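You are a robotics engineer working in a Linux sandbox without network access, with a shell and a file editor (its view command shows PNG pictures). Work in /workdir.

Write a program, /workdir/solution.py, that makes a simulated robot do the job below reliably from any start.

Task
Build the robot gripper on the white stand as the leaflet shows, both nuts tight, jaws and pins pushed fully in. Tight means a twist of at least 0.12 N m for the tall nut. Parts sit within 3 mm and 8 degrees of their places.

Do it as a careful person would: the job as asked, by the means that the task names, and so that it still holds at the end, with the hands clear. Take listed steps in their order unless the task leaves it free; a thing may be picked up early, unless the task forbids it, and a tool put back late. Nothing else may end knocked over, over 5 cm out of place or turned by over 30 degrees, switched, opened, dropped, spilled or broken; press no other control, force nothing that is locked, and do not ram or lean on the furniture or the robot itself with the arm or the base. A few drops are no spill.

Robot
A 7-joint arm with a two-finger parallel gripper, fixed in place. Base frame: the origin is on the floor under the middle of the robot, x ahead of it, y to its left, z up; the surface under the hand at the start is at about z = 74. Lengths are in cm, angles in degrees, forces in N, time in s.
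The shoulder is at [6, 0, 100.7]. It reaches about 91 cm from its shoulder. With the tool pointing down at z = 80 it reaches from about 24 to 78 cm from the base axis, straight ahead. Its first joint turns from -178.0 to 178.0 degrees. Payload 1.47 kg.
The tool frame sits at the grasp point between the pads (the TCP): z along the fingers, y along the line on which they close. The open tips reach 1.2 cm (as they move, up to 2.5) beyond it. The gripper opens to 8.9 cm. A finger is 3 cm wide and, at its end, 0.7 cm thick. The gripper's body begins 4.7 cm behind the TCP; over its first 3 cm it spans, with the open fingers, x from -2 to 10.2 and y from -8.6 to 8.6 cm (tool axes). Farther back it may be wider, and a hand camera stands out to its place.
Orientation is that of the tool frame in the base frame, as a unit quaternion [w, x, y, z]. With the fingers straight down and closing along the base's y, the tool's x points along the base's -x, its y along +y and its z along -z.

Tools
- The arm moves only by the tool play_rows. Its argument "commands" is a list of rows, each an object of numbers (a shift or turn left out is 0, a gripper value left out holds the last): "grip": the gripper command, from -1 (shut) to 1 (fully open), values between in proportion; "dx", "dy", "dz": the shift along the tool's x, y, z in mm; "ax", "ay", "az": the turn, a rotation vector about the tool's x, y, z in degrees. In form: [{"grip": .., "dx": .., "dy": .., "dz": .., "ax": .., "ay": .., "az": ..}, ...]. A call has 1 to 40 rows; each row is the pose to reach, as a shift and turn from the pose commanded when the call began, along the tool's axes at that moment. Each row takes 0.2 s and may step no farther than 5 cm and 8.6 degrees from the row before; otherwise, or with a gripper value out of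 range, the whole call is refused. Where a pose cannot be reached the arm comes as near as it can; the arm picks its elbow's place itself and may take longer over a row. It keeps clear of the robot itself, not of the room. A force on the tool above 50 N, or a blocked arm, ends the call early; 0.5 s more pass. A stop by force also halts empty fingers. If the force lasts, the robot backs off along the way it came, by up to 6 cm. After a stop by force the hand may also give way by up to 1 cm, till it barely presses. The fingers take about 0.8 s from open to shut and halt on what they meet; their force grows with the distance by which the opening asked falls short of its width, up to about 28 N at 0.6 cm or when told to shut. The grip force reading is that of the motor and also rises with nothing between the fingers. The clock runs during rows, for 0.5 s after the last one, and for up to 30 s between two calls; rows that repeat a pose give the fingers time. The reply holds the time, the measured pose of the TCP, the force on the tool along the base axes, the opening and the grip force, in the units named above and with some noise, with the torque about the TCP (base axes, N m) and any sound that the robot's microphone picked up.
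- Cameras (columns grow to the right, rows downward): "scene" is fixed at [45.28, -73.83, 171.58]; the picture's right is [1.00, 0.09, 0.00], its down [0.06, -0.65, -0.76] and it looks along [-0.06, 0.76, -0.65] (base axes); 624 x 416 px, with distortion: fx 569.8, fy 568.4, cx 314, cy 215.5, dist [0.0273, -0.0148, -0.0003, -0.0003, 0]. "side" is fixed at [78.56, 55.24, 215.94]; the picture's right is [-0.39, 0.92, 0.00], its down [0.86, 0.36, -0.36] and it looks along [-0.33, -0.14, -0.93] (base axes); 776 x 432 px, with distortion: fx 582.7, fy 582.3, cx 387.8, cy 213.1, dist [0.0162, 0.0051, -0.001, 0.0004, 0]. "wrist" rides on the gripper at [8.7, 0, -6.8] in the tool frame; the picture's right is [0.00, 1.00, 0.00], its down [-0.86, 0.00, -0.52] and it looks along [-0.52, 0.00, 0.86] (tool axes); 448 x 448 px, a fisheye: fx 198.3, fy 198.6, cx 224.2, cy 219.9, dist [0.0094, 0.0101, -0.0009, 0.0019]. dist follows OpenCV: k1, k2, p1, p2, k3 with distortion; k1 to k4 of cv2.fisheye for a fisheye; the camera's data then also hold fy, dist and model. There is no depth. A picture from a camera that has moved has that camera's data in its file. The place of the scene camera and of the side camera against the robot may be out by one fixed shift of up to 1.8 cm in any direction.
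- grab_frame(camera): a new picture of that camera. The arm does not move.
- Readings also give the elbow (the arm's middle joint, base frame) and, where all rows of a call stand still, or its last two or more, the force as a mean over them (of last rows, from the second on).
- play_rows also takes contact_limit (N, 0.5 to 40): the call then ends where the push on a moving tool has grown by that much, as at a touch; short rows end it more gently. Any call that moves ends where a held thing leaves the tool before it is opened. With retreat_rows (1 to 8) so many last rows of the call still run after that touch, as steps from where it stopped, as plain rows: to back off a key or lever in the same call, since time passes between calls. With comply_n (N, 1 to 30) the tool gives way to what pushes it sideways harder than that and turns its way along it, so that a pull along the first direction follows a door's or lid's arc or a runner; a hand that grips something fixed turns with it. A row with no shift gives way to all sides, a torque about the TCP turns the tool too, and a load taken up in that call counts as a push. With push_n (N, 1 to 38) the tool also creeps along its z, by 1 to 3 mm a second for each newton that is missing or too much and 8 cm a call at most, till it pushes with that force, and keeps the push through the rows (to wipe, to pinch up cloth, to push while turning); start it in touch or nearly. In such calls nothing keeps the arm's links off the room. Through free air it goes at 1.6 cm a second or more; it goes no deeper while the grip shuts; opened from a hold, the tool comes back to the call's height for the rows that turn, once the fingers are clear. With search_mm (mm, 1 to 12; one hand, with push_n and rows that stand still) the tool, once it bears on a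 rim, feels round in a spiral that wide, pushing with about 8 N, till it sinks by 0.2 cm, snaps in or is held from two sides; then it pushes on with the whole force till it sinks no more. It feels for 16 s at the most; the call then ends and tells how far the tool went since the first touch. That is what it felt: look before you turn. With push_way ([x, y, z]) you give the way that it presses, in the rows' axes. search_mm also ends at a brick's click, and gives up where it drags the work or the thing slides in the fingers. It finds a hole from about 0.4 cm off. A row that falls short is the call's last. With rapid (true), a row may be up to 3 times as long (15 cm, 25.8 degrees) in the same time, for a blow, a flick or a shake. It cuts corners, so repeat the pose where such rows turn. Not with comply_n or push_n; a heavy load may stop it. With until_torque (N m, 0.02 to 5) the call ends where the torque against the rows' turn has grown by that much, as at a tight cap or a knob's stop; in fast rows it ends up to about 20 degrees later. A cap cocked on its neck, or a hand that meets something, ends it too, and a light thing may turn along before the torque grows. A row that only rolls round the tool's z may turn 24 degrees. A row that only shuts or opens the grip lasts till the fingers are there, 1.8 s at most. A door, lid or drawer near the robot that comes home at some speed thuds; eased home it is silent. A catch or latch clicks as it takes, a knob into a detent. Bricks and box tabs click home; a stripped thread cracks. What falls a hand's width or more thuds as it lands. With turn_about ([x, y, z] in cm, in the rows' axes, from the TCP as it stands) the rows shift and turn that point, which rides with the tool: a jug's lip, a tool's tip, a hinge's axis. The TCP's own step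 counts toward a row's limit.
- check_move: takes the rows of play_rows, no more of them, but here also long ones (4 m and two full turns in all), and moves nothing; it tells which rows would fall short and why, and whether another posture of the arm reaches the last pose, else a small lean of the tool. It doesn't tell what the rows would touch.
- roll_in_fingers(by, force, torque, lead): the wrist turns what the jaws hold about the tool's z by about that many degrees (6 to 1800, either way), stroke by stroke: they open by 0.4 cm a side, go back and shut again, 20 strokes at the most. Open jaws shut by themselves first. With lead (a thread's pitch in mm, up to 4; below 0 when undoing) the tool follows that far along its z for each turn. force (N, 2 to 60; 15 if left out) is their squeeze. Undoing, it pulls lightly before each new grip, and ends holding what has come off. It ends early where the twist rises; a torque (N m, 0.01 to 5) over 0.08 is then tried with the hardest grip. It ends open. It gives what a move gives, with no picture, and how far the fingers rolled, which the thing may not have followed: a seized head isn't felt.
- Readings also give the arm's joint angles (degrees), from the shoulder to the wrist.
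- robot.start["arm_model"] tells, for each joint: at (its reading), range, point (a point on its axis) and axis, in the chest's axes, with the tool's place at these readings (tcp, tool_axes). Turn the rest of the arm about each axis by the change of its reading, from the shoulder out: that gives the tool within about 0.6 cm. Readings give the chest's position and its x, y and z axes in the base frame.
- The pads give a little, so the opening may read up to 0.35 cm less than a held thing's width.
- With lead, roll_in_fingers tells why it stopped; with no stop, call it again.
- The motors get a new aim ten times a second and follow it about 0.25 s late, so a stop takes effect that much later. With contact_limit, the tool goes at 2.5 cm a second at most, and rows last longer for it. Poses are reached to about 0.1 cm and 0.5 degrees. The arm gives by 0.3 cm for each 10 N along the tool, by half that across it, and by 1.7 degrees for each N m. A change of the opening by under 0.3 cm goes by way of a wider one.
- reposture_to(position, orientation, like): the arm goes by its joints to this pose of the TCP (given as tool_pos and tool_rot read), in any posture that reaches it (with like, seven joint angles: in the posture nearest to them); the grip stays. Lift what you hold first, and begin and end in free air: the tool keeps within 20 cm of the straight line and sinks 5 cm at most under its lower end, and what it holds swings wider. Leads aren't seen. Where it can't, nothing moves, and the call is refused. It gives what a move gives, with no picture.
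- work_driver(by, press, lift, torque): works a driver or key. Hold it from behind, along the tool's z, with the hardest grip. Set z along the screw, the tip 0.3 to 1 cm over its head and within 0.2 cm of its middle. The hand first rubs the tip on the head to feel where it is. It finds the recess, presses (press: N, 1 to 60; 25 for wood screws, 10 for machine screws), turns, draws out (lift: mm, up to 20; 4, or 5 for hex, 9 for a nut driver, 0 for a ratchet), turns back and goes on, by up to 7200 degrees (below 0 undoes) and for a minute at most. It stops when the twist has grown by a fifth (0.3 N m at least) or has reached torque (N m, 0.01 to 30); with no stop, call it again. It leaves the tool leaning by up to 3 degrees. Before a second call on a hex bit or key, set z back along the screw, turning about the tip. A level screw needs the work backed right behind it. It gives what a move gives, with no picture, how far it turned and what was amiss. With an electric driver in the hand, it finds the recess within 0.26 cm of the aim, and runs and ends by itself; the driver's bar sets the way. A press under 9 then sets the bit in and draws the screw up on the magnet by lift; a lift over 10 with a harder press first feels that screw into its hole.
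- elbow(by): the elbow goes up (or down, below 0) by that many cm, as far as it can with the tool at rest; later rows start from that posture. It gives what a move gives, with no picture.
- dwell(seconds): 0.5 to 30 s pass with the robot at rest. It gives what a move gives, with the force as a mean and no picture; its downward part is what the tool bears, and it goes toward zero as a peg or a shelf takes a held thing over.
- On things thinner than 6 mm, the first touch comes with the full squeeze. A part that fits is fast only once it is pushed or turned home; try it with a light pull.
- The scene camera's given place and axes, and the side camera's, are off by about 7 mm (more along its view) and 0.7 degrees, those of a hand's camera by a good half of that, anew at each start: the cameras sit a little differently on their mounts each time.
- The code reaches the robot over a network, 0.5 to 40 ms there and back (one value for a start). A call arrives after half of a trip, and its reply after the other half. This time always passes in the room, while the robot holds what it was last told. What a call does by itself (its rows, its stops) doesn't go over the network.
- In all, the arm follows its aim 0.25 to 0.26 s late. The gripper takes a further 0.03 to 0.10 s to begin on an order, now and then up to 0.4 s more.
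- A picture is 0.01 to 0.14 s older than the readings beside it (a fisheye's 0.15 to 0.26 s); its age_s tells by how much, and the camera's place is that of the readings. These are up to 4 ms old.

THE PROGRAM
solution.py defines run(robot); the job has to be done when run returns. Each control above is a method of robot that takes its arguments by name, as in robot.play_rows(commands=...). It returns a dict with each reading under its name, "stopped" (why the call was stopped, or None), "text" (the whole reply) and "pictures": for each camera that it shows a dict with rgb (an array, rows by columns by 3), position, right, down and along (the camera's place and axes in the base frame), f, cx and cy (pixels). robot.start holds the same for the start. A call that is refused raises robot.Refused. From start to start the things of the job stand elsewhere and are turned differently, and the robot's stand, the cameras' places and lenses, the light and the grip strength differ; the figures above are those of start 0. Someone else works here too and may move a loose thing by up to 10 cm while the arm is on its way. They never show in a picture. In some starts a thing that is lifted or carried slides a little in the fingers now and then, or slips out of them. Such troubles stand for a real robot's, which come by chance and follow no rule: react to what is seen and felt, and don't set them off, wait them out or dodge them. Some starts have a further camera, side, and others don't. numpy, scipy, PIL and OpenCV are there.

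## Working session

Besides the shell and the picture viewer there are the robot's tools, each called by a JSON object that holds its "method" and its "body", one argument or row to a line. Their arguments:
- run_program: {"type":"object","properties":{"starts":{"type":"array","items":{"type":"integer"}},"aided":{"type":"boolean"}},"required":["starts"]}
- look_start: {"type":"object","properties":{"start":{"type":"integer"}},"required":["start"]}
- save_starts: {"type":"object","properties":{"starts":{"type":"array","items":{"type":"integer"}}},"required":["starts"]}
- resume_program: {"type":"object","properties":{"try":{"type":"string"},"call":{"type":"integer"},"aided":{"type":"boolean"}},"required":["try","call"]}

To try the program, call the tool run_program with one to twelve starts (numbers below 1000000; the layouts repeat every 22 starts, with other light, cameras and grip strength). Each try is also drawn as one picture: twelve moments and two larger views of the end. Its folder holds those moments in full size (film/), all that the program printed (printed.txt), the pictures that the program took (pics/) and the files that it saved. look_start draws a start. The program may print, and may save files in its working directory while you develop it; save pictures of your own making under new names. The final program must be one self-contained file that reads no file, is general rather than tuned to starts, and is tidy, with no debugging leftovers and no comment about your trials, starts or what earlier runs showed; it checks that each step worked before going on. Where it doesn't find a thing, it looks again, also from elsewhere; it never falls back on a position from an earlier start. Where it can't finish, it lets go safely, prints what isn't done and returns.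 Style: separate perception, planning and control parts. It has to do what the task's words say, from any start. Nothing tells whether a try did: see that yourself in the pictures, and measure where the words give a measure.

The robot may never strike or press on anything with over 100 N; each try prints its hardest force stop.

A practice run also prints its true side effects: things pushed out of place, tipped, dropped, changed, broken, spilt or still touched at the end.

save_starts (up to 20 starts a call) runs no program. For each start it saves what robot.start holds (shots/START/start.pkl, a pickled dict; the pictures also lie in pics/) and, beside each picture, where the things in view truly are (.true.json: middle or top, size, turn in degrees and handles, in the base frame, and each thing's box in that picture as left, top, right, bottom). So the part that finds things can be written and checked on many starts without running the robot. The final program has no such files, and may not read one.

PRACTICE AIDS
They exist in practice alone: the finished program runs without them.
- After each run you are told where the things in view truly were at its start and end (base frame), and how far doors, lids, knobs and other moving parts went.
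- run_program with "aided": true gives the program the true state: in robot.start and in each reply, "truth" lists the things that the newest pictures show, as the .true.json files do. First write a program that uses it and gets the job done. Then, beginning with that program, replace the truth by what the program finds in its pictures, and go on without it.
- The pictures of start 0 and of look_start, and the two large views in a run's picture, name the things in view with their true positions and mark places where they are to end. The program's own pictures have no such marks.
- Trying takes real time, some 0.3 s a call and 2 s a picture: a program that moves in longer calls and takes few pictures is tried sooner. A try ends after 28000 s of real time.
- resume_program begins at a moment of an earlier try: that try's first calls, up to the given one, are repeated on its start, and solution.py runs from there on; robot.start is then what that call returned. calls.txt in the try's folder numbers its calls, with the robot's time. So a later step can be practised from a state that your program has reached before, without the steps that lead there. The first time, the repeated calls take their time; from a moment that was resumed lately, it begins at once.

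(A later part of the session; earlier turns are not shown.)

{"method": "run_program", "body": {
  "starts": [4011,4015,4016,4017,4018,4019,4020,4021,4022,4023,4024]
}}

```text
start 4011: the program ran to its end; ended at 1872 s after 1096 calls; force stops 0; side effects: none; picture: runs/035_start4011/film.png
truly, at the start (base frame, cm): adapter plate middle [30.0, 55.9, 75.3], turned -142.0 degrees; flat gasket middle [23.7, 62.6, 75.8], turned -45.0 degrees; gripper housing middle [20.8, 71.3, 76.6], turned 49.0 degrees; return spring middle [12.9, 64.5, 75.6], turned 102.0 degrees; gripper piston middle [7.6, 52.3, 75.7], turned -73.0 degrees; piston sensor middle [43.6, 48.3, 74.7], turned -71.0 degrees; jaw guide middle [48.8, 44.8, 75.6], turned 43.0 degrees; base jaw middle [48.7, 29.2, 76.8], turned 180.0 degrees; gripper finger middle [25.5, 32.4, 77.1], turned -86.0 degrees; locking pin middle [35.9, 33.5, 74.7], turned 52.0 degrees; finger pad middle [70.1, 43.2, 75.0], turned 159.0 degrees; base jaw middle [60.9, 20.5, 76.8], turned -173.0 degrees; gripper finger middle [61.5, 1.9, 77.1], turned 124.0 degrees; locking pin middle [67.7, 29.7, 76.0], turned 175.0 degrees; finger pad middle [73.2, 8.7, 75.0], turned -41.0 degrees; tall nut middle [64.6, 5.5, 75.3], turned -176.0 degrees
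truly, at the end (base frame, cm): adapter plate middle [38.2, 42.4, 77.5], turned 135.0 degrees; flat gasket middle [38.2, 42.4, 78.2], turned -45.0 degrees; gripper housing middle [39.0, 41.7, 80.1], turned -45.0 degrees; return spring middle [38.2, 42.4, 79.7], turned 59.0 degrees; gripper piston middle [38.2, 42.5, 82.3], turned -103.0 degrees; piston sensor middle [38.9, 38.0, 80.9], turned 0.0 degrees; jaw guide middle [38.1, 42.4, 82.9], turned -45.0 degrees; base jaw middle [39.7, 40.8, 84.6], turned 133.0 degrees; gripper finger middle [39.7, 40.8, 88.0], turned -47.0 degrees; locking pin middle [39.3, 40.4, 85.7], turned 134.0 degrees; finger pad middle [39.3, 41.2, 90.4], turned -47.0 degrees; base jaw middle [36.5, 44.1, 84.6], turned -45.0 degrees; gripper finger middle [36.5, 44.1, 88.0], turned 135.0 degrees; locking pin middle [36.0, 43.7, 85.7], turned 132.0 degrees; finger pad middle [36.9, 43.7, 90.4], turned 135.0 degrees; tall nut middle [40.3, 44.6, 83.9], turned -161.0 degrees
left pad: the part has slipped out of the fingers
The gripper is built.

start 4015: the program ran to its end; ended at 2016 s after 1161 calls; force stops 0; side effects: none; picture: runs/035_start4015/film.png
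truly, at the start (base frame, cm): adapter plate middle [62.1, 23.2, 74.5], turned -53.0 degrees; flat gasket middle [50.1, 8.3, 75.4], turned -106.0 degrees; gripper housing middle [46.3, 22.0, 76.6], turned 89.0 degrees; return spring middle [33.1, -4.6, 74.8], turned -146.0 degrees; gripper piston middle [57.1, -16.8, 75.7], turned -107.0 degrees; piston sensor middle [60.8, 7.6, 74.8], turned 86.0 degrees; jaw guide middle [59.1, -58.2, 75.0], turned -98.0 degrees; base jaw middle [61.3, -10.0, 76.0], turned -145.0 degrees; gripper finger middle [62.8, -37.5, 77.1], turned 97.0 degrees; locking pin middle [41.2, 4.4, 75.5], turned -141.0 degrees; finger pad middle [44.9, -22.6, 75.8], turned 31.0 degrees; base jaw middle [51.5, -43.2, 76.8], turned 26.0 degrees; gripper finger middle [33.5, -54.7, 75.0], turned -1.0 degrees; locking pin middle [55.6, -6.5, 74.7], turned 57.0 degrees; finger pad middle [47.6, -53.9, 75.0], turned 169.0 degrees; tall nut middle [29.8, -16.4, 75.3], turned -178.0 degrees
truly, at the end (base frame, cm): adapter plate middle [47.0, -12.0, 77.5], turned -90.0 degrees; flat gasket middle [47.0, -12.0, 78.2], turned 90.0 degrees; gripper housing middle [47.1, -13.1, 80.1], turned -90.0 degrees; return spring middle [47.1, -12.1, 79.7], turned 165.0 degrees; gripper piston middle [47.0, -12.0, 82.2], turned -104.0 degrees; piston sensor middle [44.4, -15.6, 80.9], turned 170.0 degrees; jaw guide middle [47.0, -12.0, 82.9], turned -90.0 degrees; base jaw middle [47.0, -14.3, 84.6], turned 90.0 degrees; gripper finger middle [47.0, -14.3, 88.0], turned -90.0 degrees; locking pin middle [46.4, -9.6, 85.7], turned -91.0 degrees; finger pad middle [47.0, -13.7, 90.4], turned -90.0 degrees; base jaw middle [47.0, -9.7, 84.6], turned -91.0 degrees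; gripper finger middle [47.0, -9.6, 88.0], turned 89.0 degrees; locking pin middle [46.4, -14.3, 85.7], turned 89.0 degrees; finger pad middle [47.1, -10.2, 90.4], turned 89.0 degrees; tall nut middle [44.0, -12.0, 83.9], turned -179.0 degrees
spring: the part has slipped out of the fingers
spring: the spring has been moved
spring: the spring is not where it was seen
left finger: the part has slid too far in the fingers
right pin: the part has slipped out of the fingers
The gripper is built.

start 4016: the program ran to its end; ended at 1744 s after 991 calls; force stops 0; side effects: none; picture: runs/035_start4016/film.png
truly, at the start (base frame, cm): adapter plate middle [36.6, 49.7, 75.3], turned -57.0 degrees; flat gasket middle [26.4, 53.3, 75.6], turned -67.0 degrees; gripper housing middle [24.7, 71.4, 76.5], turned -131.0 degrees; return spring middle [36.0, 22.8, 74.8], turned -20.0 degrees; gripper piston middle [50.9, 45.8, 75.7], turned -14.0 degrees; piston sensor middle [32.1, 32.3, 76.2], turned 28.0 degrees; jaw guide middle [62.4, 30.2, 75.8], turned 95.0 degrees; base jaw middle [24.6, 33.0, 76.0], turned -176.0 degrees; gripper finger middle [83.1, 12.9, 75.1], turned -30.0 degrees; locking pin middle [65.6, 15.4, 75.5], turned 71.0 degrees; finger pad middle [48.1, 22.8, 75.8], turned 34.0 degrees; base jaw middle [55.8, 13.1, 76.8], turned 79.0 degrees; gripper finger middle [62.6, 9.9, 77.9], turned 104.0 degrees; locking pin middle [75.8, 16.1, 75.5], turned -67.0 degrees; finger pad middle [57.8, 19.8, 75.8], turned 164.0 degrees; tall nut middle [50.3, 4.8, 75.3], turned -164.0 degrees
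truly, at the end (base frame, cm): adapter plate middle [45.3, 35.4, 77.5], turned -45.0 degrees; flat gasket middle [45.2, 35.3, 78.2], turned -45.0 degrees; gripper housing middle [46.0, 34.6, 80.1], turned -45.0 degrees; return spring middle [45.3, 35.2, 79.7], turned -6.0 degrees; gripper piston middle [45.2, 35.4, 82.3], turned -11.0 degrees; piston sensor middle [45.9, 30.8, 80.9], turned -74.0 degrees; jaw guide middle [45.3, 35.4, 82.9], turned -45.0 degrees; base jaw middle [43.6, 37.1, 84.6], turned -45.0 degrees; gripper finger middle [43.7, 37.1, 88.0], turned 135.0 degrees; locking pin middle [46.5, 33.4, 85.7], turned -44.0 degrees; finger pad middle [46.5, 34.2, 90.4], turned -45.0 degrees; base jaw middle [46.9, 33.8, 84.6], turned -45.0 degrees; gripper finger middle [47.0, 33.8, 88.0], turned -45.0 degrees; locking pin middle [43.2, 36.7, 85.7], turned -43.0 degrees; finger pad middle [44.1, 36.7, 90.4], turned 135.0 degrees; tall nut middle [43.1, 33.2, 83.9], turned -151.0 degrees
front nut: the nut has been moved
front nut: the nut is not where it was seen
The gripper is built.

start 4017: the program ran to its end; ended at 16 s after 57 calls; force stops 0; side effects: none; picture: runs/035_start4017/film.png
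truly, at the start (base frame, cm): adapter plate middle [13.7, 59.0, 74.5], turned 2.0 degrees; flat gasket middle [-15.8, 49.4, 75.8], turned 0.0 degrees; gripper housing middle [-24.9, 39.7, 76.6], turned 21.0 degrees; return spring middle [0.6, 35.4, 74.8], turned -96.0 degrees; gripper piston middle [-9.2, 52.5, 76.5], turned -63.0 degrees; piston sensor middle [-3.9, 46.5, 77.0], turned 74.0 degrees; jaw guide middle [36.1, 44.4, 75.8], turned 103.0 degrees; base jaw middle [15.0, 44.2, 76.0], turned 102.0 degrees; gripper finger middle [7.0, 60.5, 77.1], turned -50.0 degrees; locking pin middle [1.0, 52.0, 75.7], turned 2.0 degrees; finger pad middle [31.3, 57.1, 75.8], turned 86.0 degrees; base jaw middle [8.3, 37.5, 76.0], turned -69.0 degrees; gripper finger middle [45.5, 38.7, 77.9], turned -159.0 degrees; locking pin middle [51.5, 33.1, 74.7], turned -129.0 degrees; finger pad middle [39.9, 54.1, 75.8], turned 53.0 degrees; tall nut middle [28.1, 29.2, 75.3], turned -96.0 degrees
truly, at the end (base frame, cm): adapter plate middle [13.7, 59.0, 74.5], turned 2.0 degrees; flat gasket middle [-15.8, 49.4, 75.8], turned 0.0 degrees; gripper housing middle [-24.9, 39.7, 76.6], turned 21.0 degrees; return spring middle [0.6, 35.4, 74.8], turned -96.0 degrees; gripper piston middle [-9.2, 52.5, 76.5], turned -63.0 degrees; piston sensor middle [-3.9, 46.5, 77.0], turned 74.0 degrees; jaw guide middle [36.1, 44.4, 75.8], turned 103.0 degrees; base jaw middle [15.0, 44.2, 76.0], turned 102.0 degrees; gripper finger middle [7.0, 60.5, 77.1], turned -50.0 degrees; locking pin middle [1.0, 52.0, 75.7], turned 2.0 degrees; finger pad middle [31.3, 57.1, 75.8], turned 86.0 degrees; base jaw middle [8.3, 37.5, 76.0], turned -69.0 degrees; gripper finger middle [45.5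, 38.7, 77.9], turned -159.0 degrees; locking pin middle [51.5, 33.1, 74.7], turned -129.0 degrees; finger pad middle [39.9, 54.1, 75.8], turned 53.0 degrees; tall nut middle [28.1, 29.2, 75.3], turned -96.0 degrees
survey: the arm was blocked (arm near the robot's body); the commanded pose is now the measured one
survey: the arm was blocked (arm near the robot's body); the commanded pose is now the measured one
survey: the arm was blocked (arm near the robot's body); the commanded pose is now the measured one
survey: the arm was blocked (arm near the robot's body); the commanded pose is now the measured one
survey: the arm was blocked (arm near the robot's body); the commanded pose is now the measured one
survey: the arm was blocked (arm near the robot's body); the commanded pose is now the measured one
survey: the arm was blocked (arm near the robot's body); the commanded pose is now the measured one
survey: the arm was blocked (arm near the robot's body); the commanded pose is now the measured one
survey: the arm was blocked (arm near the robot's body); the commanded pose is now the measured one
survey: the arm was blocked (arm near the robot's body); the commanded pose is now the measured one
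survey: the arm was blocked (arm near the robot's body); the commanded pose is now the measured one
survey: the arm was blocked (arm near the robot's body); the commanded pose is now the measured one
survey: the arm was blocked (arm near the robot's body); the commanded pose is now the measured one
survey: the arm was blocked (arm near the robot's body); the commanded pose is now the measured one
Not done: adapter plate, gasket, housing, sensor, spring, piston, jaw guide, front nut, back nut, right jaw, left jaw, right finger, left finger, right pin, left pin, right pad, left pad

start 4018: the program ran to its end; ended at 1843 s after 1018 calls; force stops 0; side effects: none; picture: runs/035_start4018/film.png
truly, at the start (base frame, cm): adapter plate middle [11.8, 39.8, 74.5], turned 180.0 degrees; flat gasket middle [23.6, 55.9, 75.8], turned -29.0 degrees; gripper housing middle [16.0, 61.0, 76.6], turned -137.0 degrees; return spring middle [44.4, 34.2, 75.8], turned -30.0 degrees; gripper piston middle [33.2, 27.3, 75.7], turned -3.0 degrees; piston sensor middle [18.3, 35.8, 76.2], turned -152.0 degrees; jaw guide middle [38.9, 44.9, 75.7], turned 153.0 degrees; base jaw middle [43.1, 28.7, 76.0], turned 62.0 degrees; gripper finger middle [47.1, 35.2, 75.2], turned -158.0 degrees; locking pin middle [25.5, 46.9, 75.5], turned -1.0 degrees; finger pad middle [58.0, -4.6, 75.0], turned -118.0 degrees; base jaw middle [59.0, 13.1, 76.8], turned 106.0 degrees; gripper finger middle [53.9, 6.4, 77.9], turned 31.0 degrees; locking pin middle [35.4, 21.5, 74.7], turned 131.0 degrees; finger pad middle [73.9, 7.7, 75.0], turned 91.0 degrees; tall nut middle [42.5, 5.0, 75.3], turned -85.0 degrees
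truly, at the end (base frame, cm): adapter plate middle [38.2, 35.4, 77.5], turned 135.0 degrees; flat gasket middle [38.2, 35.4, 78.2], turned -45.0 degrees; gripper housing middle [38.9, 34.6, 80.1], turned -46.0 degrees; return spring middle [38.1, 35.3, 79.7], turned -33.0 degrees; gripper piston middle [38.1, 35.4, 82.2], turned -10.0 degrees; piston sensor middle [38.8, 30.9, 80.9], turned 98.0 degrees; jaw guide middle [38.2, 35.4, 82.9], turned 135.0 degrees; base jaw middle [39.8, 33.8, 84.6], turned 134.0 degrees; gripper finger middle [39.8, 33.8, 88.0], turned -46.0 degrees; locking pin middle [36.1, 36.7, 85.7], turned -45.0 degrees; finger pad middle [39.4, 34.2, 90.4], turned -46.0 degrees; base jaw middle [36.5, 37.1, 84.6], turned -44.0 degrees; gripper finger middle [36.6, 37.1, 88.0], turned 136.0 degrees; locking pin middle [39.4, 33.4, 85.7], turned -45.0 degrees; finger pad middle [37.0, 36.7, 90.4], turned 135.0 degrees; tall nut middle [36.1, 33.2, 83.9], turned -74.0 degrees
The gripper is built.

start 4019: the program ran to its end; ended at 2193 s after 1366 calls; force stops 0; side effects: none; picture: runs/035_start4019/film.png
truly, at the start (base frame, cm): adapter plate middle [45.3, 37.7, 75.2], turned -95.0 degrees; flat gasket middle [50.0, 54.5, 75.7], turned -88.0 degrees; gripper housing middle [49.9, 64.3, 76.6], turned -82.0 degrees; return spring middle [58.2, 34.9, 74.8], turned -61.0 degrees; gripper piston middle [32.0, 33.8, 75.7], turned -140.0 degrees; piston sensor middle [61.9, 45.3, 76.2], turned -94.0 degrees; jaw guide middle [54.1, 18.6, 75.9], turned -38.0 degrees; base jaw middle [32.1, 39.6, 76.0], turned -33.0 degrees; gripper finger middle [29.2, 10.1, 75.1], turned 141.0 degrees; locking pin middle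 [36.7, 24.6, 74.7], turned -173.0 degrees; finger pad middle [59.7, 5.3, 75.0], turned 160.0 degrees; base jaw middle [36.7, -4.5, 76.8], turned 113.0 degrees; gripper finger middle [68.9, 0.2, 77.1], turned 9.0 degrees; locking pin middle [32.6, -13.4, 74.7], turned -142.0 degrees; finger pad middle [40.2, 21.1, 75.4], turned 104.0 degrees; tall nut middle [61.3, -3.1, 75.3], turned -96.0 degrees
truly, at the end (base frame, cm): adapter plate middle [47.1, 28.0, 77.5], turned -90.0 degrees; flat gasket middle [47.1, 28.0, 78.2], turned -90.0 degrees; gripper housing middle [47.0, 26.9, 80.1], turned -90.0 degrees; return spring middle [47.0, 28.0, 79.7], turned -72.0 degrees; gripper piston middle [47.0, 28.0, 82.3], turned -169.0 degrees; piston sensor middle [44.4, 24.4, 80.9], turned -54.0 degrees; jaw guide middle [47.0, 28.0, 82.9], turned 90.0 degrees; base jaw middle [47.0, 25.7, 84.6], turned 89.0 degrees; gripper finger middle [47.0, 25.7, 88.0], turned -91.0 degrees; locking pin middle [46.3, 25.8, 85.7], turned -90.0 degrees; finger pad middle [47.0, 29.8, 90.4], turned 89.0 degrees; base jaw middle [47.0, 30.3, 84.6], turned -90.0 degrees; gripper finger middle [47.0, 30.4, 88.0], turned 89.0 degrees; locking pin middle [46.4, 30.4, 85.7], turned -90.0 degrees; finger pad middle [47.0, 26.4, 90.4], turned -91.0 degrees; tall nut middle [44.0, 28.0, 83.9], turned -87.0 degrees
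adapter plate: the part has slipped out of the fingers
right finger: the part has slipped out of the fingers
right finger: the part has slipped out of the fingers
right pad: row 1 steps farther than a row can; nothing moved
right pad: the arm does not reach its aim
right pad: the arm does not reach its aim
right pad: the arm does not reach its aim
right pad: the arm does not reach its aim
right pad: the arm does not reach its aim
right pad: the arm does not reach its aim
right pad: the arm does not reach its aim
right pad: row 1 steps farther than a row can; nothing moved
The gripper is built.

start 4020: the program ran to its end; ended at 1881 s after 1083 calls; force stops 0; side effects: none; picture: runs/035_start4020/film.png
truly, at the start (base frame, cm): adapter plate middle [45.2, 42.0, 75.1], turned -70.0 degrees; flat gasket middle [54.3, 29.4, 75.4], turned -101.0 degrees; gripper housing middle [70.3, 41.7, 76.3], turned 82.0 degrees; return spring middle [49.4, 3.4, 74.8], turned -121.0 degrees; gripper piston middle [41.2, 4.0, 75.7], turned 106.0 degrees; piston sensor middle [66.5, 11.1, 76.2], turned 65.0 degrees; jaw guide middle [60.4, -16.9, 75.8], turned -150.0 degrees; base jaw middle [47.8, -26.8, 76.8], turned 171.0 degrees; gripper finger middle [49.1, -31.0, 77.9], turned 169.0 degrees; locking pin middle [40.0, -30.6, 74.7], turned 171.0 degrees; finger pad middle [57.3, -26.9, 75.8], turned -85.0 degrees; base jaw middle [41.8, 10.9, 76.0], turned 15.0 degrees; gripper finger middle [65.9, -34.8, 75.1], turned -34.0 degrees; locking pin middle [60.0, 16.2, 74.7], turned -80.0 degrees; finger pad middle [53.7, -39.0, 75.0], turned -162.0 degrees; tall nut middle [70.6, 16.5, 75.3], turned 73.0 degrees
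truly, at the end (base frame, cm): adapter plate middle [57.0, 8.0, 77.5], turned -90.0 degrees; flat gasket middle [57.0, 8.0, 78.2], turned -90.0 degrees; gripper housing middle [57.0, 6.9, 80.1], turned -90.0 degrees; return spring middle [57.1, 7.9, 79.7], turned 42.0 degrees; gripper piston middle [57.0, 8.0, 82.2], turned 120.0 degrees; piston sensor middle [54.4, 4.4, 80.9], turned 152.0 degrees; jaw guide middle [57.1, 7.9, 82.9], turned -90.0 degrees; base jaw middle [57.1, 5.7, 84.6], turned -91.0 degrees; gripper finger middle [57.1, 5.7, 88.0], turned -91.0 degrees; locking pin middle [56.5, 10.4, 85.7], turned 91.0 degrees; finger pad middle [57.1, 6.3, 90.4], turned -91.0 degrees; base jaw middle [57.1, 10.3, 84.6], turned 89.0 degrees; gripper finger middle [57.1, 10.4, 88.0], turned 89.0 degrees; locking pin middle [56.5, 5.7, 85.7], turned 87.0 degrees; finger pad middle [57.1, 9.8, 90.4], turned 89.0 degrees; tall nut middle [54.0, 8.0, 83.9], turned 56.0 degrees
spring: the fingers did not close on the part
left pin: the part has slipped out of the fingers
The gripper is built.

start 4021: the program ran to its end; ended at 1784 s after 977 calls; force stops 0; side effects: none; picture: runs/035_start4021/film.png
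truly, at the start (base frame, cm): adapter plate middle [34.6, 21.0, 74.5], turned 115.0 degrees; flat gasket middle [34.9, 45.5, 75.8], turned -45.0 degrees; gripper housing middle [41.1, 38.5, 76.6], turned 113.0 degrees; return spring middle [38.9, 10.8, 74.8], turned 141.0 degrees; gripper piston middle [12.2, 51.8, 75.7], turned -178.0 degrees; piston sensor middle [48.4, 45.7, 76.2], turned -128.0 degrees; jaw guide middle [68.4, 7.8, 75.8], turned 128.0 degrees; base jaw middle [47.7, 15.9, 76.6], turned -167.0 degrees; gripper finger middle [81.2, 18.5, 77.1], turned -67.0 degrees; locking pin middle [56.1, 23.2, 75.3], turned 46.0 degrees; finger pad middle [55.4, 8.0, 75.8], turned -87.0 degrees; base jaw middle [61.8, 24.7, 76.5], turned 167.0 degrees; gripper finger middle [84.3, -3.7, 77.1], turned 101.0 degrees; locking pin middle [49.0, 32.3, 75.3], turned 136.0 degrees; finger pad middle [49.8, 4.5, 75.8], turned 175.0 degrees; tall nut middle [47.8, -1.6, 75.3], turned -30.0 degrees
truly, at the end (base frame, cm): adapter plate middle [48.8, 24.8, 77.5], turned 135.0 degrees; gripper housing middle [49.6, 24.0, 80.1], turned -45.0 degrees; return spring middle [49.0, 24.8, 79.7], turned 147.0 degrees; gripper piston middle [48.8, 24.8, 82.2], turned 124.0 degrees; piston sensor middle [49.5, 20.3, 80.9], turned 149.0 degrees; jaw guide middle [48.8, 24.7, 82.9], turned 135.0 degrees; base jaw middle [50.4, 23.2, 84.6], turned 135.0 degrees; gripper finger middle [50.5, 23.2, 88.0], turned -45.0 degrees; locking pin middle [50.0, 22.7, 85.7], turned -43.0 degrees; finger pad middle [50.1, 23.6, 90.4], turned -45.0 degrees; base jaw middle [47.2, 26.4, 84.6], turned -45.0 degrees; gripper finger middle [47.2, 26.5, 88.0], turned 135.0 degrees; locking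 pin middle [46.7, 26.0, 85.7], turned -46.0 degrees; finger pad middle [47.6, 26.0, 90.4], turned 134.0 degrees; tall nut middle [50.9, 26.9, 83.9], turned -23.0 degrees; tall nut middle [46.7, 22.6, 83.9], turned 168.0 degrees
The gripper is built.

start 4022: the program ran to its end; ended at 1678 s after 929 calls; force stops 0; side effects: none; picture: runs/035_start4022/film.png
truly, at the start (base frame, cm): adapter plate middle [43.6, -31.0, 75.3], turned 112.0 degrees; flat gasket middle [51.0, 13.0, 75.8], turned -76.0 degrees; gripper housing middle [52.7, 25.8, 76.6], turned -178.0 degrees; return spring middle [42.1, 19.8, 75.6], turned 128.0 degrees; gripper piston middle [33.0, 12.2, 75.7], turned 65.0 degrees; piston sensor middle [61.8, 7.9, 76.2], turned 178.0 degrees; jaw guide middle [38.3, 0.2, 75.7], turned 129.0 degrees; base jaw middle [50.9, -51.5, 76.8], turned 170.0 degrees; gripper finger middle [34.7, -56.7, 77.1], turned -32.0 degrees; locking pin middle [35.5, -11.8, 74.7], turned 179.0 degrees; finger pad middle [30.1, -49.7, 75.0], turned -130.0 degrees; base jaw middle [31.0, -27.4, 76.5], turned -153.0 degrees; gripper finger middle [52.0, -36.1, 77.9], turned 56.0 degrees; locking pin middle [55.2, -7.4, 74.7], turned -151.0 degrees; finger pad middle [29.6, -32.2, 75.0], turned 35.0 degrees; tall nut middle [53.0, -31.6, 76.1], turned 17.0 degrees
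truly, at the end (base frame, cm): adapter plate middle [47.0, -12.0, 77.5], turned 90.0 degrees; flat gasket middle [47.1, -12.0, 78.2], turned -90.0 degrees; gripper housing middle [47.0, -13.1, 80.1], turned -90.0 degrees; return spring middle [47.0, -12.0, 79.7], turned 57.0 degrees; gripper piston middle [47.0, -12.0, 82.2], turned 31.0 degrees; piston sensor middle [44.3, -15.7, 80.9], turned 86.0 degrees; jaw guide middle [47.0, -12.1, 82.9], turned 90.0 degrees; base jaw middle [47.1, -9.7, 84.6], turned 89.0 degrees; gripper finger middle [47.1, -9.7, 88.0], turned 90.0 degrees; locking pin middle [46.5, -14.3, 85.7], turned -90.0 degrees; finger pad middle [47.1, -10.2, 90.4], turned 89.0 degrees; base jaw middle [47.1, -14.3, 84.6], turned -90.0 degrees; gripper finger middle [47.1, -14.3, 88.0], turned -90.0 degrees; locking pin middle [46.5, -9.7, 85.7], turned -91.0 degrees; finger pad middle [47.1, -13.7, 90.4], turned -90.0 degrees; tall nut middle [50.0, -12.0, 83.9], turned 42.0 degrees
The gripper is built.

start 4023: the program ran to its end; ended at 1753 s after 971 calls; force stops 0; side effects: none; picture: runs/035_start4023/film.png
truly, at the start (base frame, cm): adapter plate middle [58.8, 1.4, 75.1], turned -10.0 degrees; flat gasket middle [51.6, 10.9, 75.8], turned -88.0 degrees; gripper housing middle [52.8, 30.8, 76.2], turned 115.0 degrees; return spring middle [38.5, 22.9, 75.6], turned -42.0 degrees; gripper piston middle [37.2, 2.9, 76.5], turned 21.0 degrees; piston sensor middle [47.8, 20.3, 77.0], turned -153.0 degrees; jaw guide middle [48.7, -30.7, 75.8], turned 164.0 degrees; base jaw middle [32.9, -46.8, 76.8], turned -125.0 degrees; gripper finger middle [30.9, -41.3, 77.1], turned -136.0 degrees; locking pin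 middle [35.2, -15.6, 74.7], turned -80.0 degrees; finger pad middle [46.0, -49.4, 75.8], turned 93.0 degrees; base jaw middle [56.3, -12.6, 76.0], turned 163.0 degrees; gripper finger middle [30.0, -33.6, 77.1], turned 140.0 degrees; locking pin middle [61.3, -39.3, 74.7], turned -170.0 degrees; finger pad middle [30.5, -13.0, 75.0], turned -173.0 degrees; tall nut middle [27.8, -29.3, 75.3], turned 102.0 degrees
truly, at the end (base frame, cm): adapter plate middle [47.0, -12.0, 77.5], turned -90.0 degrees; flat gasket middle [47.0, -12.0, 78.2], turned 90.0 degrees; gripper housing middle [47.0, -13.1, 80.1], turned -91.0 degrees; return spring middle [47.0, -12.1, 79.7], turned -86.0 degrees; gripper piston middle [47.0, -12.0, 82.2], turned 8.0 degrees; piston sensor middle [44.2, -15.7, 80.9], turned 83.0 degrees; jaw guide middle [47.0, -12.1, 82.9], turned 90.0 degrees; base jaw middle [47.1, -9.7, 84.6], turned 90.0 degrees; gripper finger middle [47.1, -9.7, 88.0], turned 90.0 degrees; locking pin middle [46.4, -14.3, 85.7], turned -91.0 degrees; finger pad middle [47.1, -10.3, 90.4], turned 90.0 degrees; base jaw middle [47.1, -14.3, 84.6], turned 90.0 degrees; gripper finger middle [47.1, -14.3, 88.0], turned -90.0 degrees; locking pin middle [46.5, -9.7, 85.7], turned -91.0 degrees; finger pad middle [47.1, -13.8, 90.4], turned -90.0 degrees; tall nut middle [44.0, -12.0, 83.9], turned 121.0 degrees
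right pad: the pad has been moved
right pad: the pad is not where it was seen
The gripper is built.

start 4024: the program ran to its end; ended at 1758 s after 980 calls; force stops 0; side effects: none; picture: runs/035_start4024/film.png
truly, at the start (base frame, cm): adapter plate middle [34.2, 3.0, 75.0], turned -64.0 degrees; flat gasket middle [48.5, 15.6, 75.7], turned -93.0 degrees; gripper housing middle [37.8, 28.1, 76.6], turned 95.0 degrees; return spring middle [39.9, -23.5, 75.6], turned -22.0 degrees; gripper piston middle [52.2, -14.5, 76.2], turned -127.0 degrees; piston sensor middle [47.7, 10.3, 77.0], turned -32.0 degrees; jaw guide middle [49.5, -29.0, 75.8], turned -86.0 degrees; base jaw middle [34.2, -5.6, 76.0], turned 69.0 degrees; gripper finger middle [60.4, -1.0, 77.1], turned -9.0 degrees; locking pin middle [50.3, -39.4, 75.5], turned 26.0 degrees; finger pad middle [33.5, -10.9, 75.0], turned -97.0 degrees; base jaw middle [54.2, -4.6, 76.5], turned 131.0 degrees; gripper finger middle [28.8, -47.7, 75.0], turned -66.0 degrees; locking pin middle [30.3, -38.2, 74.7], turned 47.0 degrees; finger pad middle [72.9, -32.3, 75.0], turned -98.0 degrees; tall nut middle [51.8, -18.5, 76.1], turned -46.0 degrees
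truly, at the end (base frame, cm): adapter plate middle [47.0, -7.1, 77.5], turned -90.0 degrees; flat gasket middle [47.0, -7.0, 78.2], turned 90.0 degrees; gripper housing middle [47.1, -8.1, 80.1], turned -90.0 degrees; return spring middle [47.1, -7.1, 79.7], turned 11.0 degrees; gripper piston middle [47.1, -7.0, 82.2], turned -13.0 degrees; piston sensor middle [44.4, -10.7, 80.9], turned -138.0 degrees; jaw guide middle [47.1, -7.0, 82.9], turned -90.0 degrees; base jaw middle [47.1, -4.6, 84.6], turned 90.0 degrees; gripper finger middle [47.1, -9.3, 88.0], turned -90.0 degrees; locking pin middle [46.5, -9.3, 85.7], turned -90.0 degrees; finger pad middle [47.1, -8.7, 90.4], turned -90.0 degrees; base jaw middle [47.1, -9.3, 84.6], turned -90.0 degrees; gripper finger middle [47.1, -4.6, 88.0], turned 90.0 degrees; locking pin middle [46.5, -4.6, 85.7], turned -95.0 degrees; finger pad middle [47.1, -5.2, 90.4], turned 90.0 degrees; tall nut middle [44.0, -7.0, 83.9], turned -56.0 degrees
The gripper is built.
```

```bash
cd /workdir; cat runs/035_start4017/calls.txt | head -60 | tr '\n' ';'; ls runs/035_start4017/pics; grep -l "blocked\|does not reach\|steps farther" runs/*/printed.txt runs/*/log.txt 2>/dev/null; sed -n 1,195p src/30_kinematics.py
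```

```text
1 1.7 s reposture_to;2 2.6 s reposture_to;3 3.5 s reposture_to;4 4.4 s reposture_to;5 5.4 s reposture_to;6 6.4 s reposture_to;7 7.3 s reposture_to;8 8.3 s reposture_to;9 9.3 s reposture_to;10 10.2 s reposture_to;11 11.4 s reposture_to;12 12.3 s reposture_to;13 13.2 s reposture_to;14 14.1 s reposture_to;15 16.4 s reposture_to;000_scene.json
000_scene.png
000_side.json
000_side.png
000_wrist.json
000_wrist.png
runs/010_start15/printed.txt
runs/010_start6/printed.txt
runs/010_start7/printed.txt
runs/035_start4017/printed.txt
runs/035_start4019/printed.txt
runs/010_start13/log.txt
runs/010_start15/log.txt
runs/010_start6/log.txt
runs/010_start7/log.txt
runs/014_start4/log.txt
runs/023_start2005/log.txt
# ======================================================================================
# Planning
# ======================================================================================

class Kinematics:
    """The arm's geometry, and its posture with the elbow on top for any pose of the tool."""

    def __init__(self, start):
        model, chest = start["arm_model"], np.array(start["chest position"])
        self.first_joints, self.limits = np.array(model["at"]), np.array(model["range"])
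        self.points, self.axes = model["point"] + chest, unit(model["axis"])
        self.first_tool = frame(*unit(model["tool_axes"])[1:], model["tcp"] + chest)
        self.shoulder = self.points[1]
        upright = [link[0] for link in self._links(np.zeros((1, 7)))]
        elbow, wrist = (apply(upright[i], self.points[i]) for i in (3, 5))
        tool = upright[-1] @ self.first_tool
        self.upper_arm, self.forearm = (complex(z, x) for x, _, z in (elbow - self.shoulder,
                                                                      wrist - elbow))
        self.hand, self.hinge_in_tool = tool[:3, 3] - wrist, tool[1, :3]

    def _links(self, joints):
        link = np.eye(4)
        for point, axis, angles in zip(self.points, self.axes, (joints - self.first_joints).T):
            link = link @ turn_about(point, angles[:, None] * axis)
            yield link

    def tool_poses(self, joints):
        return list(self._links(joints))[-1] @ self.first_tool

    def bearing(self, points):
        """The angle about the vertical at which points lie from the shoulder."""
        x, y, _ = (points - self.shoulder).T
        return np.degrees(np.arctan2(y, x))

    def postures(self, poses):
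        """The joint angles for each pose, and how awkward they are (infinite if out of reach)."""
        def angle_about(axis, a, b):
            return np.arctan2(dot(np.cross(a, b), axis), dot(a, b))

        z = poses[..., :3, 2]
        flange = poses[..., :3, 3] - self.hand[2] * z - self.shoulder
        hinge = unit(np.cross(Z, flange))
        upper, lower = self.upper_arm, self.forearm
        for _ in range(6):
            wrist = flange - self.hand[0] * unit(np.cross(hinge, z))
            out = unit(wrist * (1, 1, 0))
            side = np.cross(Z, out)
            target = wrist[..., 2] + 1j * dot(wrist, out)
            stretch = (abs(target) ** 2 - abs(upper) ** 2 - abs(lower) ** 2) / abs(2 * upper * lower)
            bend = np.arccos(np.clip(stretch, -1, 1)) + np.angle(upper / lower)
            lean = np.angle(target / (upper + lower * np.exp(1j * bend)))
            along = np.cos(lean + bend)[..., None] * Z + np.sin(lean + bend)[..., None] * out
            wanted = unit(np.cross(along, z))
            miss = wanted * np.sign(dot(wanted, side))[..., None] - hinge
            hinge = unit(hinge + 0.8 * miss)
        joints = np.degrees([np.arctan2(out[..., 1], out[..., 0]), lean, 0 * lean, bend,
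                             angle_about(along, side, hinge), angle_about(hinge, along, z),
                             angle_about(z, hinge, poses[..., :3, :3] @ self.hinge_in_tool)])
        strain = (3 * np.maximum(stretch, 0) ** 10 + 0.5 * (joints[6] / 170) ** 4
                  + (joints[4] / 80) ** 4 + (np.maximum(25 - abs(joints[5]), 0) / 15) ** 2
                  + 1.5 * (joints[5] < 0))
        joints = np.moveaxis(joints, 0, -1)
        reached = (np.all((joints > self.limits[:, 0] + 4) & (joints < self.limits[:, 1] - 4), -1)
                   & (stretch < 0.98) & (dot(miss, miss) < 0.002))
        return joints, np.where(reached, strain, np.inf)


def box_distance(points, low, high):
    """The signed distance of points from a box."""
    outside = np.maximum(low - points, points - high)
    return np.linalg.norm(np.maximum(outside, 0), axis=-1) + np.minimum(outside.max(-1), 0)


@cache
def hand_points(gap, spacing):
    """Points all through the hand."""
    half = np.vstack([box_points(box, spacing) for box in hand_boxes(gap)])
    return np.unique(np.vstack([half, half * (1, -1, 1)]), axis=0)


FLIGHT_HEIGHT = TABLE_Z + 7.5
FLIGHT_MARGIN = 1.6
CARRY_MARGIN = 1.8
AMPLE_ROOM = 0.4
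PALM_Z = -4.6
BODY_MARGINS = np.float32([0, 0, 0, 0.15, 0.2, 0.3, 0.3, 0.6, 0.6, 0.6, 1.0])[:, None]


class Obstacles:
    """How far the hand keeps from the known things, leaving some parts out of account."""

    def __init__(self, scene, *without):
        self.scene, self.without = scene, without
        self.things = [thing for thing in scene.things(*without) if thing[0] not in MATS]
        self.things += scene.reserved.values()

    @cached_property
    def skyline(self):
        return self.scene.skyline(*self.without)

    @cached_property
    def _cubes(self):
        """Points on the things, the middles of the 1 cm cubes that hold them, and each point's cube."""
        cloud = self.scene.cloud(*self.without)
        cells = np.round(cloud)
        _, first, cubes = np.unique(cells @ (1e6, 1e3, 1), return_index=True, return_inverse=True)
        return cloud, cells[first], cubes

    def in_free_air(self, tools, points):
        """For each pose of the tool, whether these points of its frame are well clear of all."""
        points = apply(tools, points)
        free = points[..., 2].min(-1) > FLIGHT_HEIGHT
        for solid, pose in self.things:
            if apply(pose, solid.middle)[2] + solid.reach + FLIGHT_MARGIN > FLIGHT_HEIGHT:
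                local = apply(inverse(pose), points[free])
                distances = (solid.distance(local) - 1.5 if solid is LEAFLET
                             else box_distance(local, solid.low, solid.high))
                free[free] = distances.min(-1) > FLIGHT_MARGIN
        return free

    def clearance(self, tool, gap, sweep=0.0):
        """The hand's distance from the nearest thing, up to AMPLE_ROOM, as it moves back along
        its fingers by a sweep. The table counts for the hand's body only."""
        low, high = np.moveaxis(hand_boxes(gap)[:, :, None], 1, 0)
        low[..., 2] -= sweep
        to_tool = inverse(tool).astype(np.float32)

        def distances(points):
            local = apply(to_tool, points)
            local[:, 1] = np.abs(local[:, 1])
            return (box_distance(local, low, high) - BODY_MARGINS).min(0)

        cloud, middles, cubes = self._cubes
        near = np.linalg.norm(middles - apply(tool, -6 * Z), axis=1) < 14
        near[near] = distances(middles[near]) < AMPLE_ROOM + 0.87
        body = hand_points(OPEN_GAP, 3.0)
        body = apply(tool, body[body[:, 2] < PALM_Z])
        return min(distances(cloud[near[cubes]]).min(initial=AMPLE_ROOM),
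                   body[:, 2].min() - TABLE_Z - 1.3,
                   self.leaflet_room(tool, hand_points(round(gap, 1), 3.0)))

    def leaflet_room(self, tools, points):
        """By how much these points of the tool's frame keep more than a safe distance from the
        leaflet, for one or more poses."""
        distances = LEAFLET.blocks[0].distance(apply(inverse(self.scene.leaflet) @ tools, points))
        return (distances - np.where(points[:, 2] < PALM_Z, 1.8, 0.4)).min(-1)


def raised(pose, height):
    """The pose, lifted to a height if it lies below that."""
    return shift(0, 0, max(0, height - pose[2, 3])) @ pose


def joint_path_is_free(kinematics, obstacles, begin, end, points):
    count = 2 + int(np.abs((end - begin) * (1, 1, 1, 1, 0.5, 0.5, 0.2)).max() / 2)
    return obstacles.in_free_air(kinematics.tool_poses(np.linspace(begin, end, count)), points).all()


def joint_stops(kinematics, begin, end, stride):
    """Postures that split a swing of the joints into pieces in which the tool strays little and
    goes no farther than a stride."""
    places = kinematics.tool_poses(np.linspace(begin, end, 15))[:, :3, 3]
    strays = np.linalg.norm(places - np.linspace(places[0], places[-1], 15), axis=1)
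    if (strays.max() < 15 and places[:, 2].min() > places[[0, -1], 2].min() - 3
            and np.linalg.norm(np.diff(places, axis=0), axis=1).sum() < stride):
        return [end]
    middle = (begin + end) / 2
    return joint_stops(kinematics, begin, middle, stride) + joint_stops(kinematics, middle, end, stride)


def flight_height(kinematics, obstacles, begin, end, points):
    """The least height at which the joints can swing the tool from over one pose to over
    another, or None."""
    for height in min(begin[2, 3], end[2, 3]) + np.arange(0, 30, 1.5):
        joints, strain = kinematics.postures(np.array([raised(begin, height), raised(end, height)]))
        if np.isfinite(strain[1]) and joint_path_is_free(kinematics, obstacles, *joints, points):
            return height
    return None


def carrying_path(kinematics, scene, begin, end, points):
    """Poses from over one pose to over another that keep these points of the tool's frame just
    above the things, on a way where a fall would do the least harm; or None."""
    joints = kinematics.postures(np.array([begin, end]))[0]
    way = (end - begin)[:3, 3]
    count = 3 + int(max(np.linalg.norm(way) / 1.7, np.linalg.norm(np.diff(joints, axis=0)) / 6))
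    shares = np.linspace(0, 1, count)
    swung = kinematics.tool_poses(np.linspace(*joints, count))
    swung[[0, -1]] = begin, end
    canopy = scene.canopy(CARRY_MARGIN - 0.3)
    floor = FLIGHT_HEIGHT if sum(part.pose is None for part in scene.parts) > 1 else TABLE_Z
    slope = 1.7 * np.maximum(np.abs(np.arange(count) - np.arange(count)[:, None]) - 1, 0)
    best, least = None, np.inf
    for bow in (0, 0.12, -0.12, 0.25, -0.25, 0.4, -0.4):
        places = begin[:3, 3] + np.outer(shares, way) + np.outer(bow * np.sin(np.pi * shares), np.cross(Z, way))
```

View /workdir/runs/035_start4017/film.png

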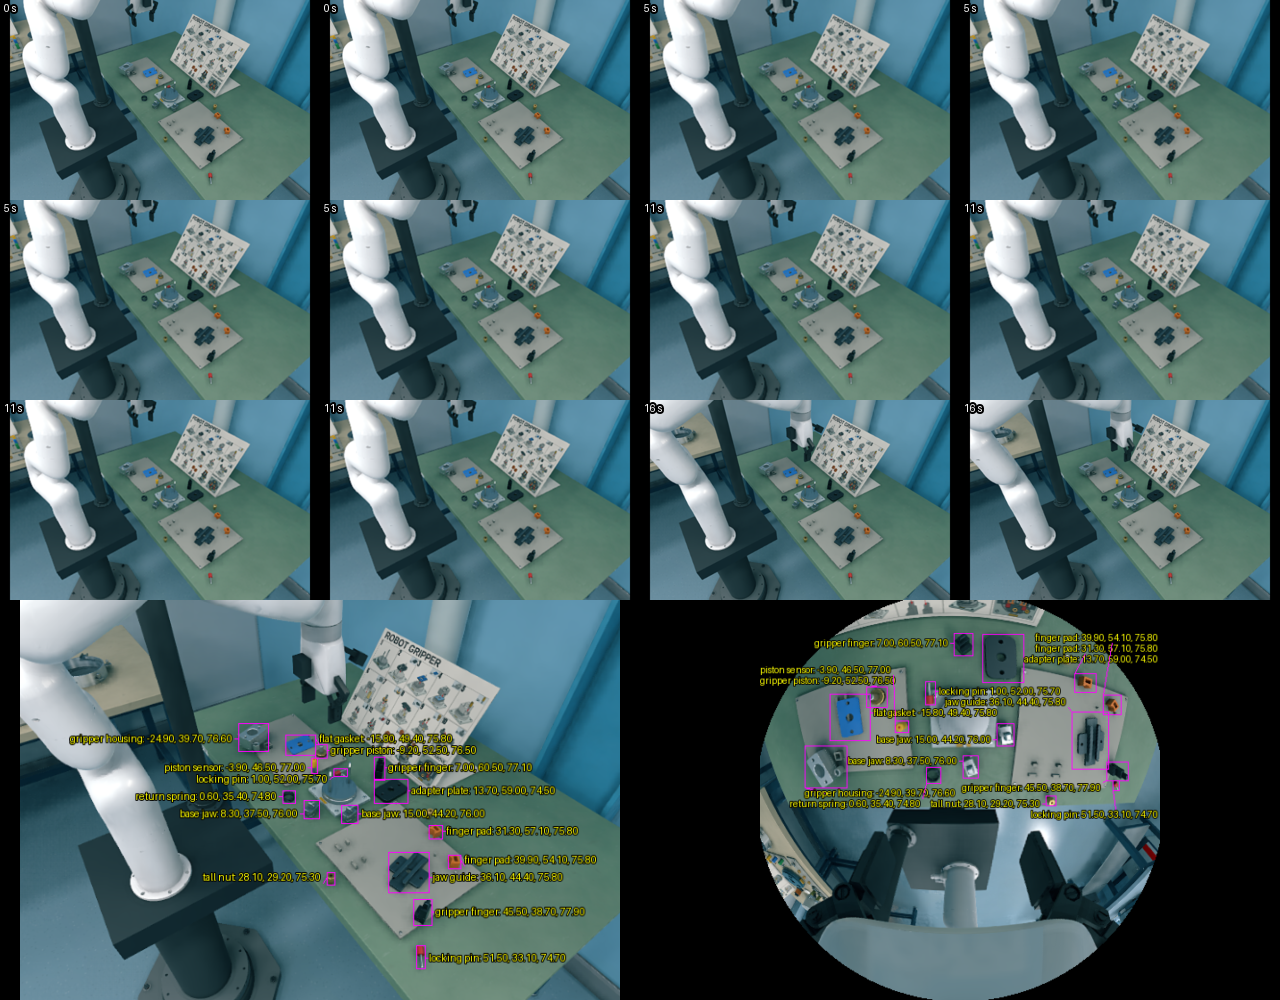

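```bash
cd /workdir && wc -l runs/035_start4019/calls.txt; awk '$1>1090{printf "%s:%s:%s ", $1,$2,substr($4,1,4)}' runs/035_start4019/calls.txt; echo; cat dev/rec.py
```

```text
1316 runs/035_start4019/calls.txt
1091:1863.5:dwel 1092:1863.5:grab 1093:1867.2:play 1094:1869.1:repo 1095:1874.0:play 1096:1876.7:repo 1097:1877.7:dwel 1098:1877.7:grab 1099:1878.5:play 1100:1881.3:repo 1101:1882.0:play 1102:1883.0:dwel 1103:1883.1:grab 1104:1883.8:play 1105:1887.5:repo 1106:1888.2:play 1107:1889.2:dwel 1108:1889.2:grab 1109:1893.0:play 1110:1894.9:repo 1111:1898.3:play 1112:1899.6:play 1113:1900.4:play 1114:1901.4:dwel 1115:1901.4:grab 1116:1902.2:play 1117:1905.4:repo 1118:1906.7:play 1119:1907.4:play 1120:1908.4:dwel 1121:1908.4:grab 1122:1909.2:play 1123:1912.0:repo 1124:1912.7:play 1125:1913.7:dwel 1126:1913.8:grab 1127:1914.5:play 1128:1918.2:repo 1129:1918.9:play 1130:1919.9:dwel 1131:1919.9:grab 1132:1923.2:play 1133:1926.9:repo 1134:1928.3:play 1135:1930.7:play 1136:1931.7:dwel 1137:1931.7:grab 1138:1933.7:play 1139:1934.8:play 1140:1936.0:play 1141:1938.1:play 1142:1939.1:repo 1143:1940.2:repo 1144:1941.1:repo 1145:1942.1:repo 1146:1943.0:repo 1147:1943.9:repo 1148:1944.9:repo 1149:1946.1:repo 1150:1947.0:repo 1151:1947.9:repo 1152:1948.8:repo 1153:1949.7:repo 1154:1950.7:repo 1155:1951.6:repo 1156:1952.3:play 1157:1953.3:dwel 1158:1953.3:grab 1159:1956.1:play 1160:1958.0:play 1161:1959.3:play 1162:1960.9:play 1163:1962.3:play 1164:1963.4:play 1165:1964.9:play 1166:1966.8:repo 1167:1968.2:play 1168:1969.2:dwel 1169:1969.2:grab 1170:1971.7:repo 1171:1972.7:dwel 1172:1972.7:grab 1173:1975.5:repo 1174:1976.5:dwel 1175:1976.6:grab 1176:1983.0:repo 1177:1984.0:dwel 1178:1984.0:grab 1179:1986.8:repo 1180:1987.8:dwel 1181:1987.8:grab 1182:1990.7:repo 1183:1991.7:dwel 1184:1991.7:grab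 1185:1998.6:repo 1186:1999.6:dwel 1187:1999.6:grab 1188:2002.7:repo 1189:2003.7:dwel 1190:2003.7:grab 1191:2004.8:repo 1192:2006.1:play 1193:2006.8:play 1194:2007.9:dwel 1195:2007.9:grab 1196:2009.8:play 1197:2011.0:play 1198:2013.5:play 1199:2014.2:play 1200:2016.7:play 1201:2017.6:play 1202:2018.7:play 1203:2019.8:play 1204:2022.6:repo 1205:2023.9:play 1206:2024.7:play 1207:2025.7:dwel 1208:2025.7:grab 1209:2028.5:repo 1210:2029.5:dwel 1211:2029.5:grab 1212:2032.3:repo 1213:2033.4:dwel 1214:2033.4:grab 1215:2037.3:repo 1216:2038.4:dwel 1217:2038.4:grab 1218:2041.4:repo 1219:2042.4:dwel 1220:2042.5:grab 1221:2045.3:repo 1222:2046.7:play 1223:2047.6:play 1224:2048.6:dwel 1225:2048.6:grab 1226:2050.6:play 1227:2051.5:play 1228:2056.9:play 1229:2059.0:play 1230:2059.7:play 1231:2062.1:play 1232:2063.0:play 1233:2064.1:play 1234:2065.7:play 1235:2066.5:play 1236:2067.8:repo 1237:2069.0:repo 1238:2070.3:play 1239:2071.2:play 1240:2072.3:dwel 1241:2072.3:grab 1242:2075.1:repo 1243:2076.1:dwel 1244:2076.1:grab 1245:2078.9:repo 1246:2079.9:dwel 1247:2079.9:grab 1248:2085.4:repo 1249:2086.7:play 1250:2087.5:play 1251:2088.5:dwel 1252:2088.5:grab 1253:2090.7:play 1254:2091.6:play 1255:2096.9:play 1256:2098.7:play 1257:2099.4:play 1258:2100.4:dwel 1259:2100.4:grab 1260:2103.2:play 1261:2105.1:play 1262:2106.4:play 1263:2107.9:play 1264:2109.3:play 1265:2110.4:play 1266:2111.7:play 1267:2112.7:repo 1268:2114.0:play 1269:2115.0:dwel 1270:2115.0:grab 1271:2117.8:repo 1272:2118.8:dwel 1273:2118.8:grab 1274:2121.7:repo 1275:2122.7:dwel 1276:2122.7:grab 1277:2130.7:repo 1278:2132.2:play 1279:2133.3:play 1280:2136.3:play 1281:2137.8:play 1282:2138.9:play 1283:2139.7:play 1284:2140.7:repo 1285:2141.4:play 1286:2144.2:play 1287:2145.8:play 1288:2146.7:play 1289:2147.8:play 1290:2150.2:repo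 1291:2151.5:play 1292:2154.4:play 1293:2156.0:play 1294:2157.2:play 1295:2158.4:play 1296:2159.6:repo 1297:2160.7:play 1298:2163.6:play 1299:2165.1:play 1300:2166.0:play 1301:2168.0:play 1302:2170.0:repo 1303:2171.6:play 1304:2172.5:play 1305:2173.5:dwel 1306:2173.5:grab 1307:2175.6:repo 1308:2176.6:dwel 1309:2176.6:grab 1310:2179.0:repo 1311:2180.0:dwel 1312:2180.1:grab 1313:2182.4:repo 1314:2183.4:dwel 1315:2183.4:grab 1316:2192.8:repo 
"""development harness: logs notes/calls, saves builder state before each step"""
import os;os.environ['OPENBLAS_NUM_THREADS']='1'
import lib,pickle,time,resource,numpy as np,cv2,copy
np.set_printoptions(precision=2,suppress=True,linewidth=200)
from lib import *
NAME={'adapter plate':'adapter','flat gasket':'gasket','gripper housing':'housing','return spring':'spring','gripper piston':'piston','piston sensor':'sensor','jaw guide':'guide','base jaw':'jaw','gripper finger':'finger','locking pin':'pin','finger pad':'pad','tall nut':'nut'}
def slim(v):
    d={k:x for k,x in v.__dict__.items() if k not in('tones','colour_bins','edge_distances')}
    for k in('rgb','usable'):d[k]=cv2.imencode('.png',d[k])[1]
    return d
def fat(d):
    v=View.__new__(View);v.__dict__.update(d)
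    for k in('rgb','usable'):setattr(v,k,cv2.imdecode(d[k],-1))
    return v
def state(b):
    s=b.scene;return dict(stand=s.stand,leaflet=s.leaflet,poses=[p.pose for p in s.parts],fitted={k:s.parts.index(p) for k,p in s.fitted.items()},E=b.arm.camera_error,grey=b.arm.grey,pose=b.arm.pose)
def scene_of(d):
    s=Scene(d['stand'],d['leaflet'])
    for p,T in zip(s.parts,d['poses']):p.pose=T
    s.fitted={k:s.parts[i] for k,i in d['fitted'].items()};return s
def notes(run):
    import glob
    f=open(glob.glob(f'/workdir/runs/{run}')[0]+'/notes.pkl','rb');out=[]
    while True:
        try:out.append(pickle.load(f))
        except Exception:return out
def inotes(run):
    import glob
    f=open(glob.glob(f'/workdir/runs/{run}')[0]+'/notes.pkl','rb')
    while True:
        try:yield pickle.load(f)
        except EOFError:return
class Done(BaseException):pass
CAP=[3000]
class Rec:
    def __init__(s,r):s.r=r;s.start=r.start;s.Refused=r.Refused;s.n=0;s.clock=0;s.truth=r.start.get('truth');s.f=open('rec.txt','w')
    def __getattr__(s,k):
        def call(**kw):
            if s.clock>CAP[0] or os.path.exists('/workdir/STOP'):raise Done
            a={x:(len(y) if x=='commands' else np.round(y,2).tolist() if isinstance(y,list) else y) for x,y in kw.items()}
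            try:r=getattr(s.r,k)(**kw)
            except s.Refused as e:print('REFUSED',k,a,e,file=s.f,flush=True);raise
            s.n+=1;s.clock=r.get('clock',s.clock)
            if k=='grab_frame':s.truth=r.get('truth')
            print(s.n,k,a,'=>',r.get('stopped') or '',' | '.join(l for l in r['text'].split('\n') if not l.startswith(('chest','elbow','joints allow','truth')))[:900] if k!='grab_frame' else '',file=s.f,flush=True)
            return r
        return call
def main(robot,resume=None,first=0,last=99,cap=2800,hook=None):
    CAP[0]=cap
    R=Rec(robot);log=open('log.txt','w');nf=open('notes.pkl','wb');st=int(os.getcwd().split('start')[-1].split('_')[0]);B=[];cnt=[0]
    def note(tag,*a,views=None,things=(),builder=None,**kw):
        if builder:B.append(builder);return
        if tag=='STEP':kw['kin']=B[0].kinematics;a+=(resource.getrusage(0).ru_maxrss//1000,)
        t=' '.join(f'{x:.2f}' if isinstance(x,(float,np.floating)) else str(x).strip() for x in a)
        for k,T in things:
            c=[x for x in R.truth or () if NAME.get(x['name'])==k];m=apply(T,KINDS[k].solid.middle)
            if c:
                x=min(c,key=lambda x:np.linalg.norm(x['centre']-m));t+=f" TRUE{x['centre']-m} tilt {x['tilt']}/{angle_between(T[:3,2],Z):.0f}"
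        print(f'#{cnt[0]} c{R.n} t{R.clock:.0f} cpu{time.process_time():.0f}',tag,t,file=log,flush=True);cnt[0]+=1
        pickle.dump(dict(tag=tag,a=a,n=R.n,views=[slim(v) for v in views or ()],things=things,truth=R.truth,state=state(B[0]) if B else None,**kw),nf);nf.flush()
        if tag=='STEP' and a[0]>=last:raise Done
    lib.note=note;lib.print=lambda *a:None
    try:
        if resume:
            d=next(n for n in inotes(f'{resume}_start{st}') if n['tag']=='STEP' and n['a'][0]==first);R.n=d['n'];K=d['kin'];d=d['state']
            b=Builder(Arm(R),K,scene_of(d));b.arm.camera_error,b.arm.grey,b.arm.pose=d['E'],d['grey'],d['pose'];B.append(b);hook and hook(b);b.build();b.stand_clear()
        else:lib.run(R)
        B[0].arm.picture()
    except Done:pass
    except Exception:
        import traceback;print('CRASH',traceback.format_exc(),file=log,flush=True)
    note('END',[s.title for s in B[0].undone()][:2])
```

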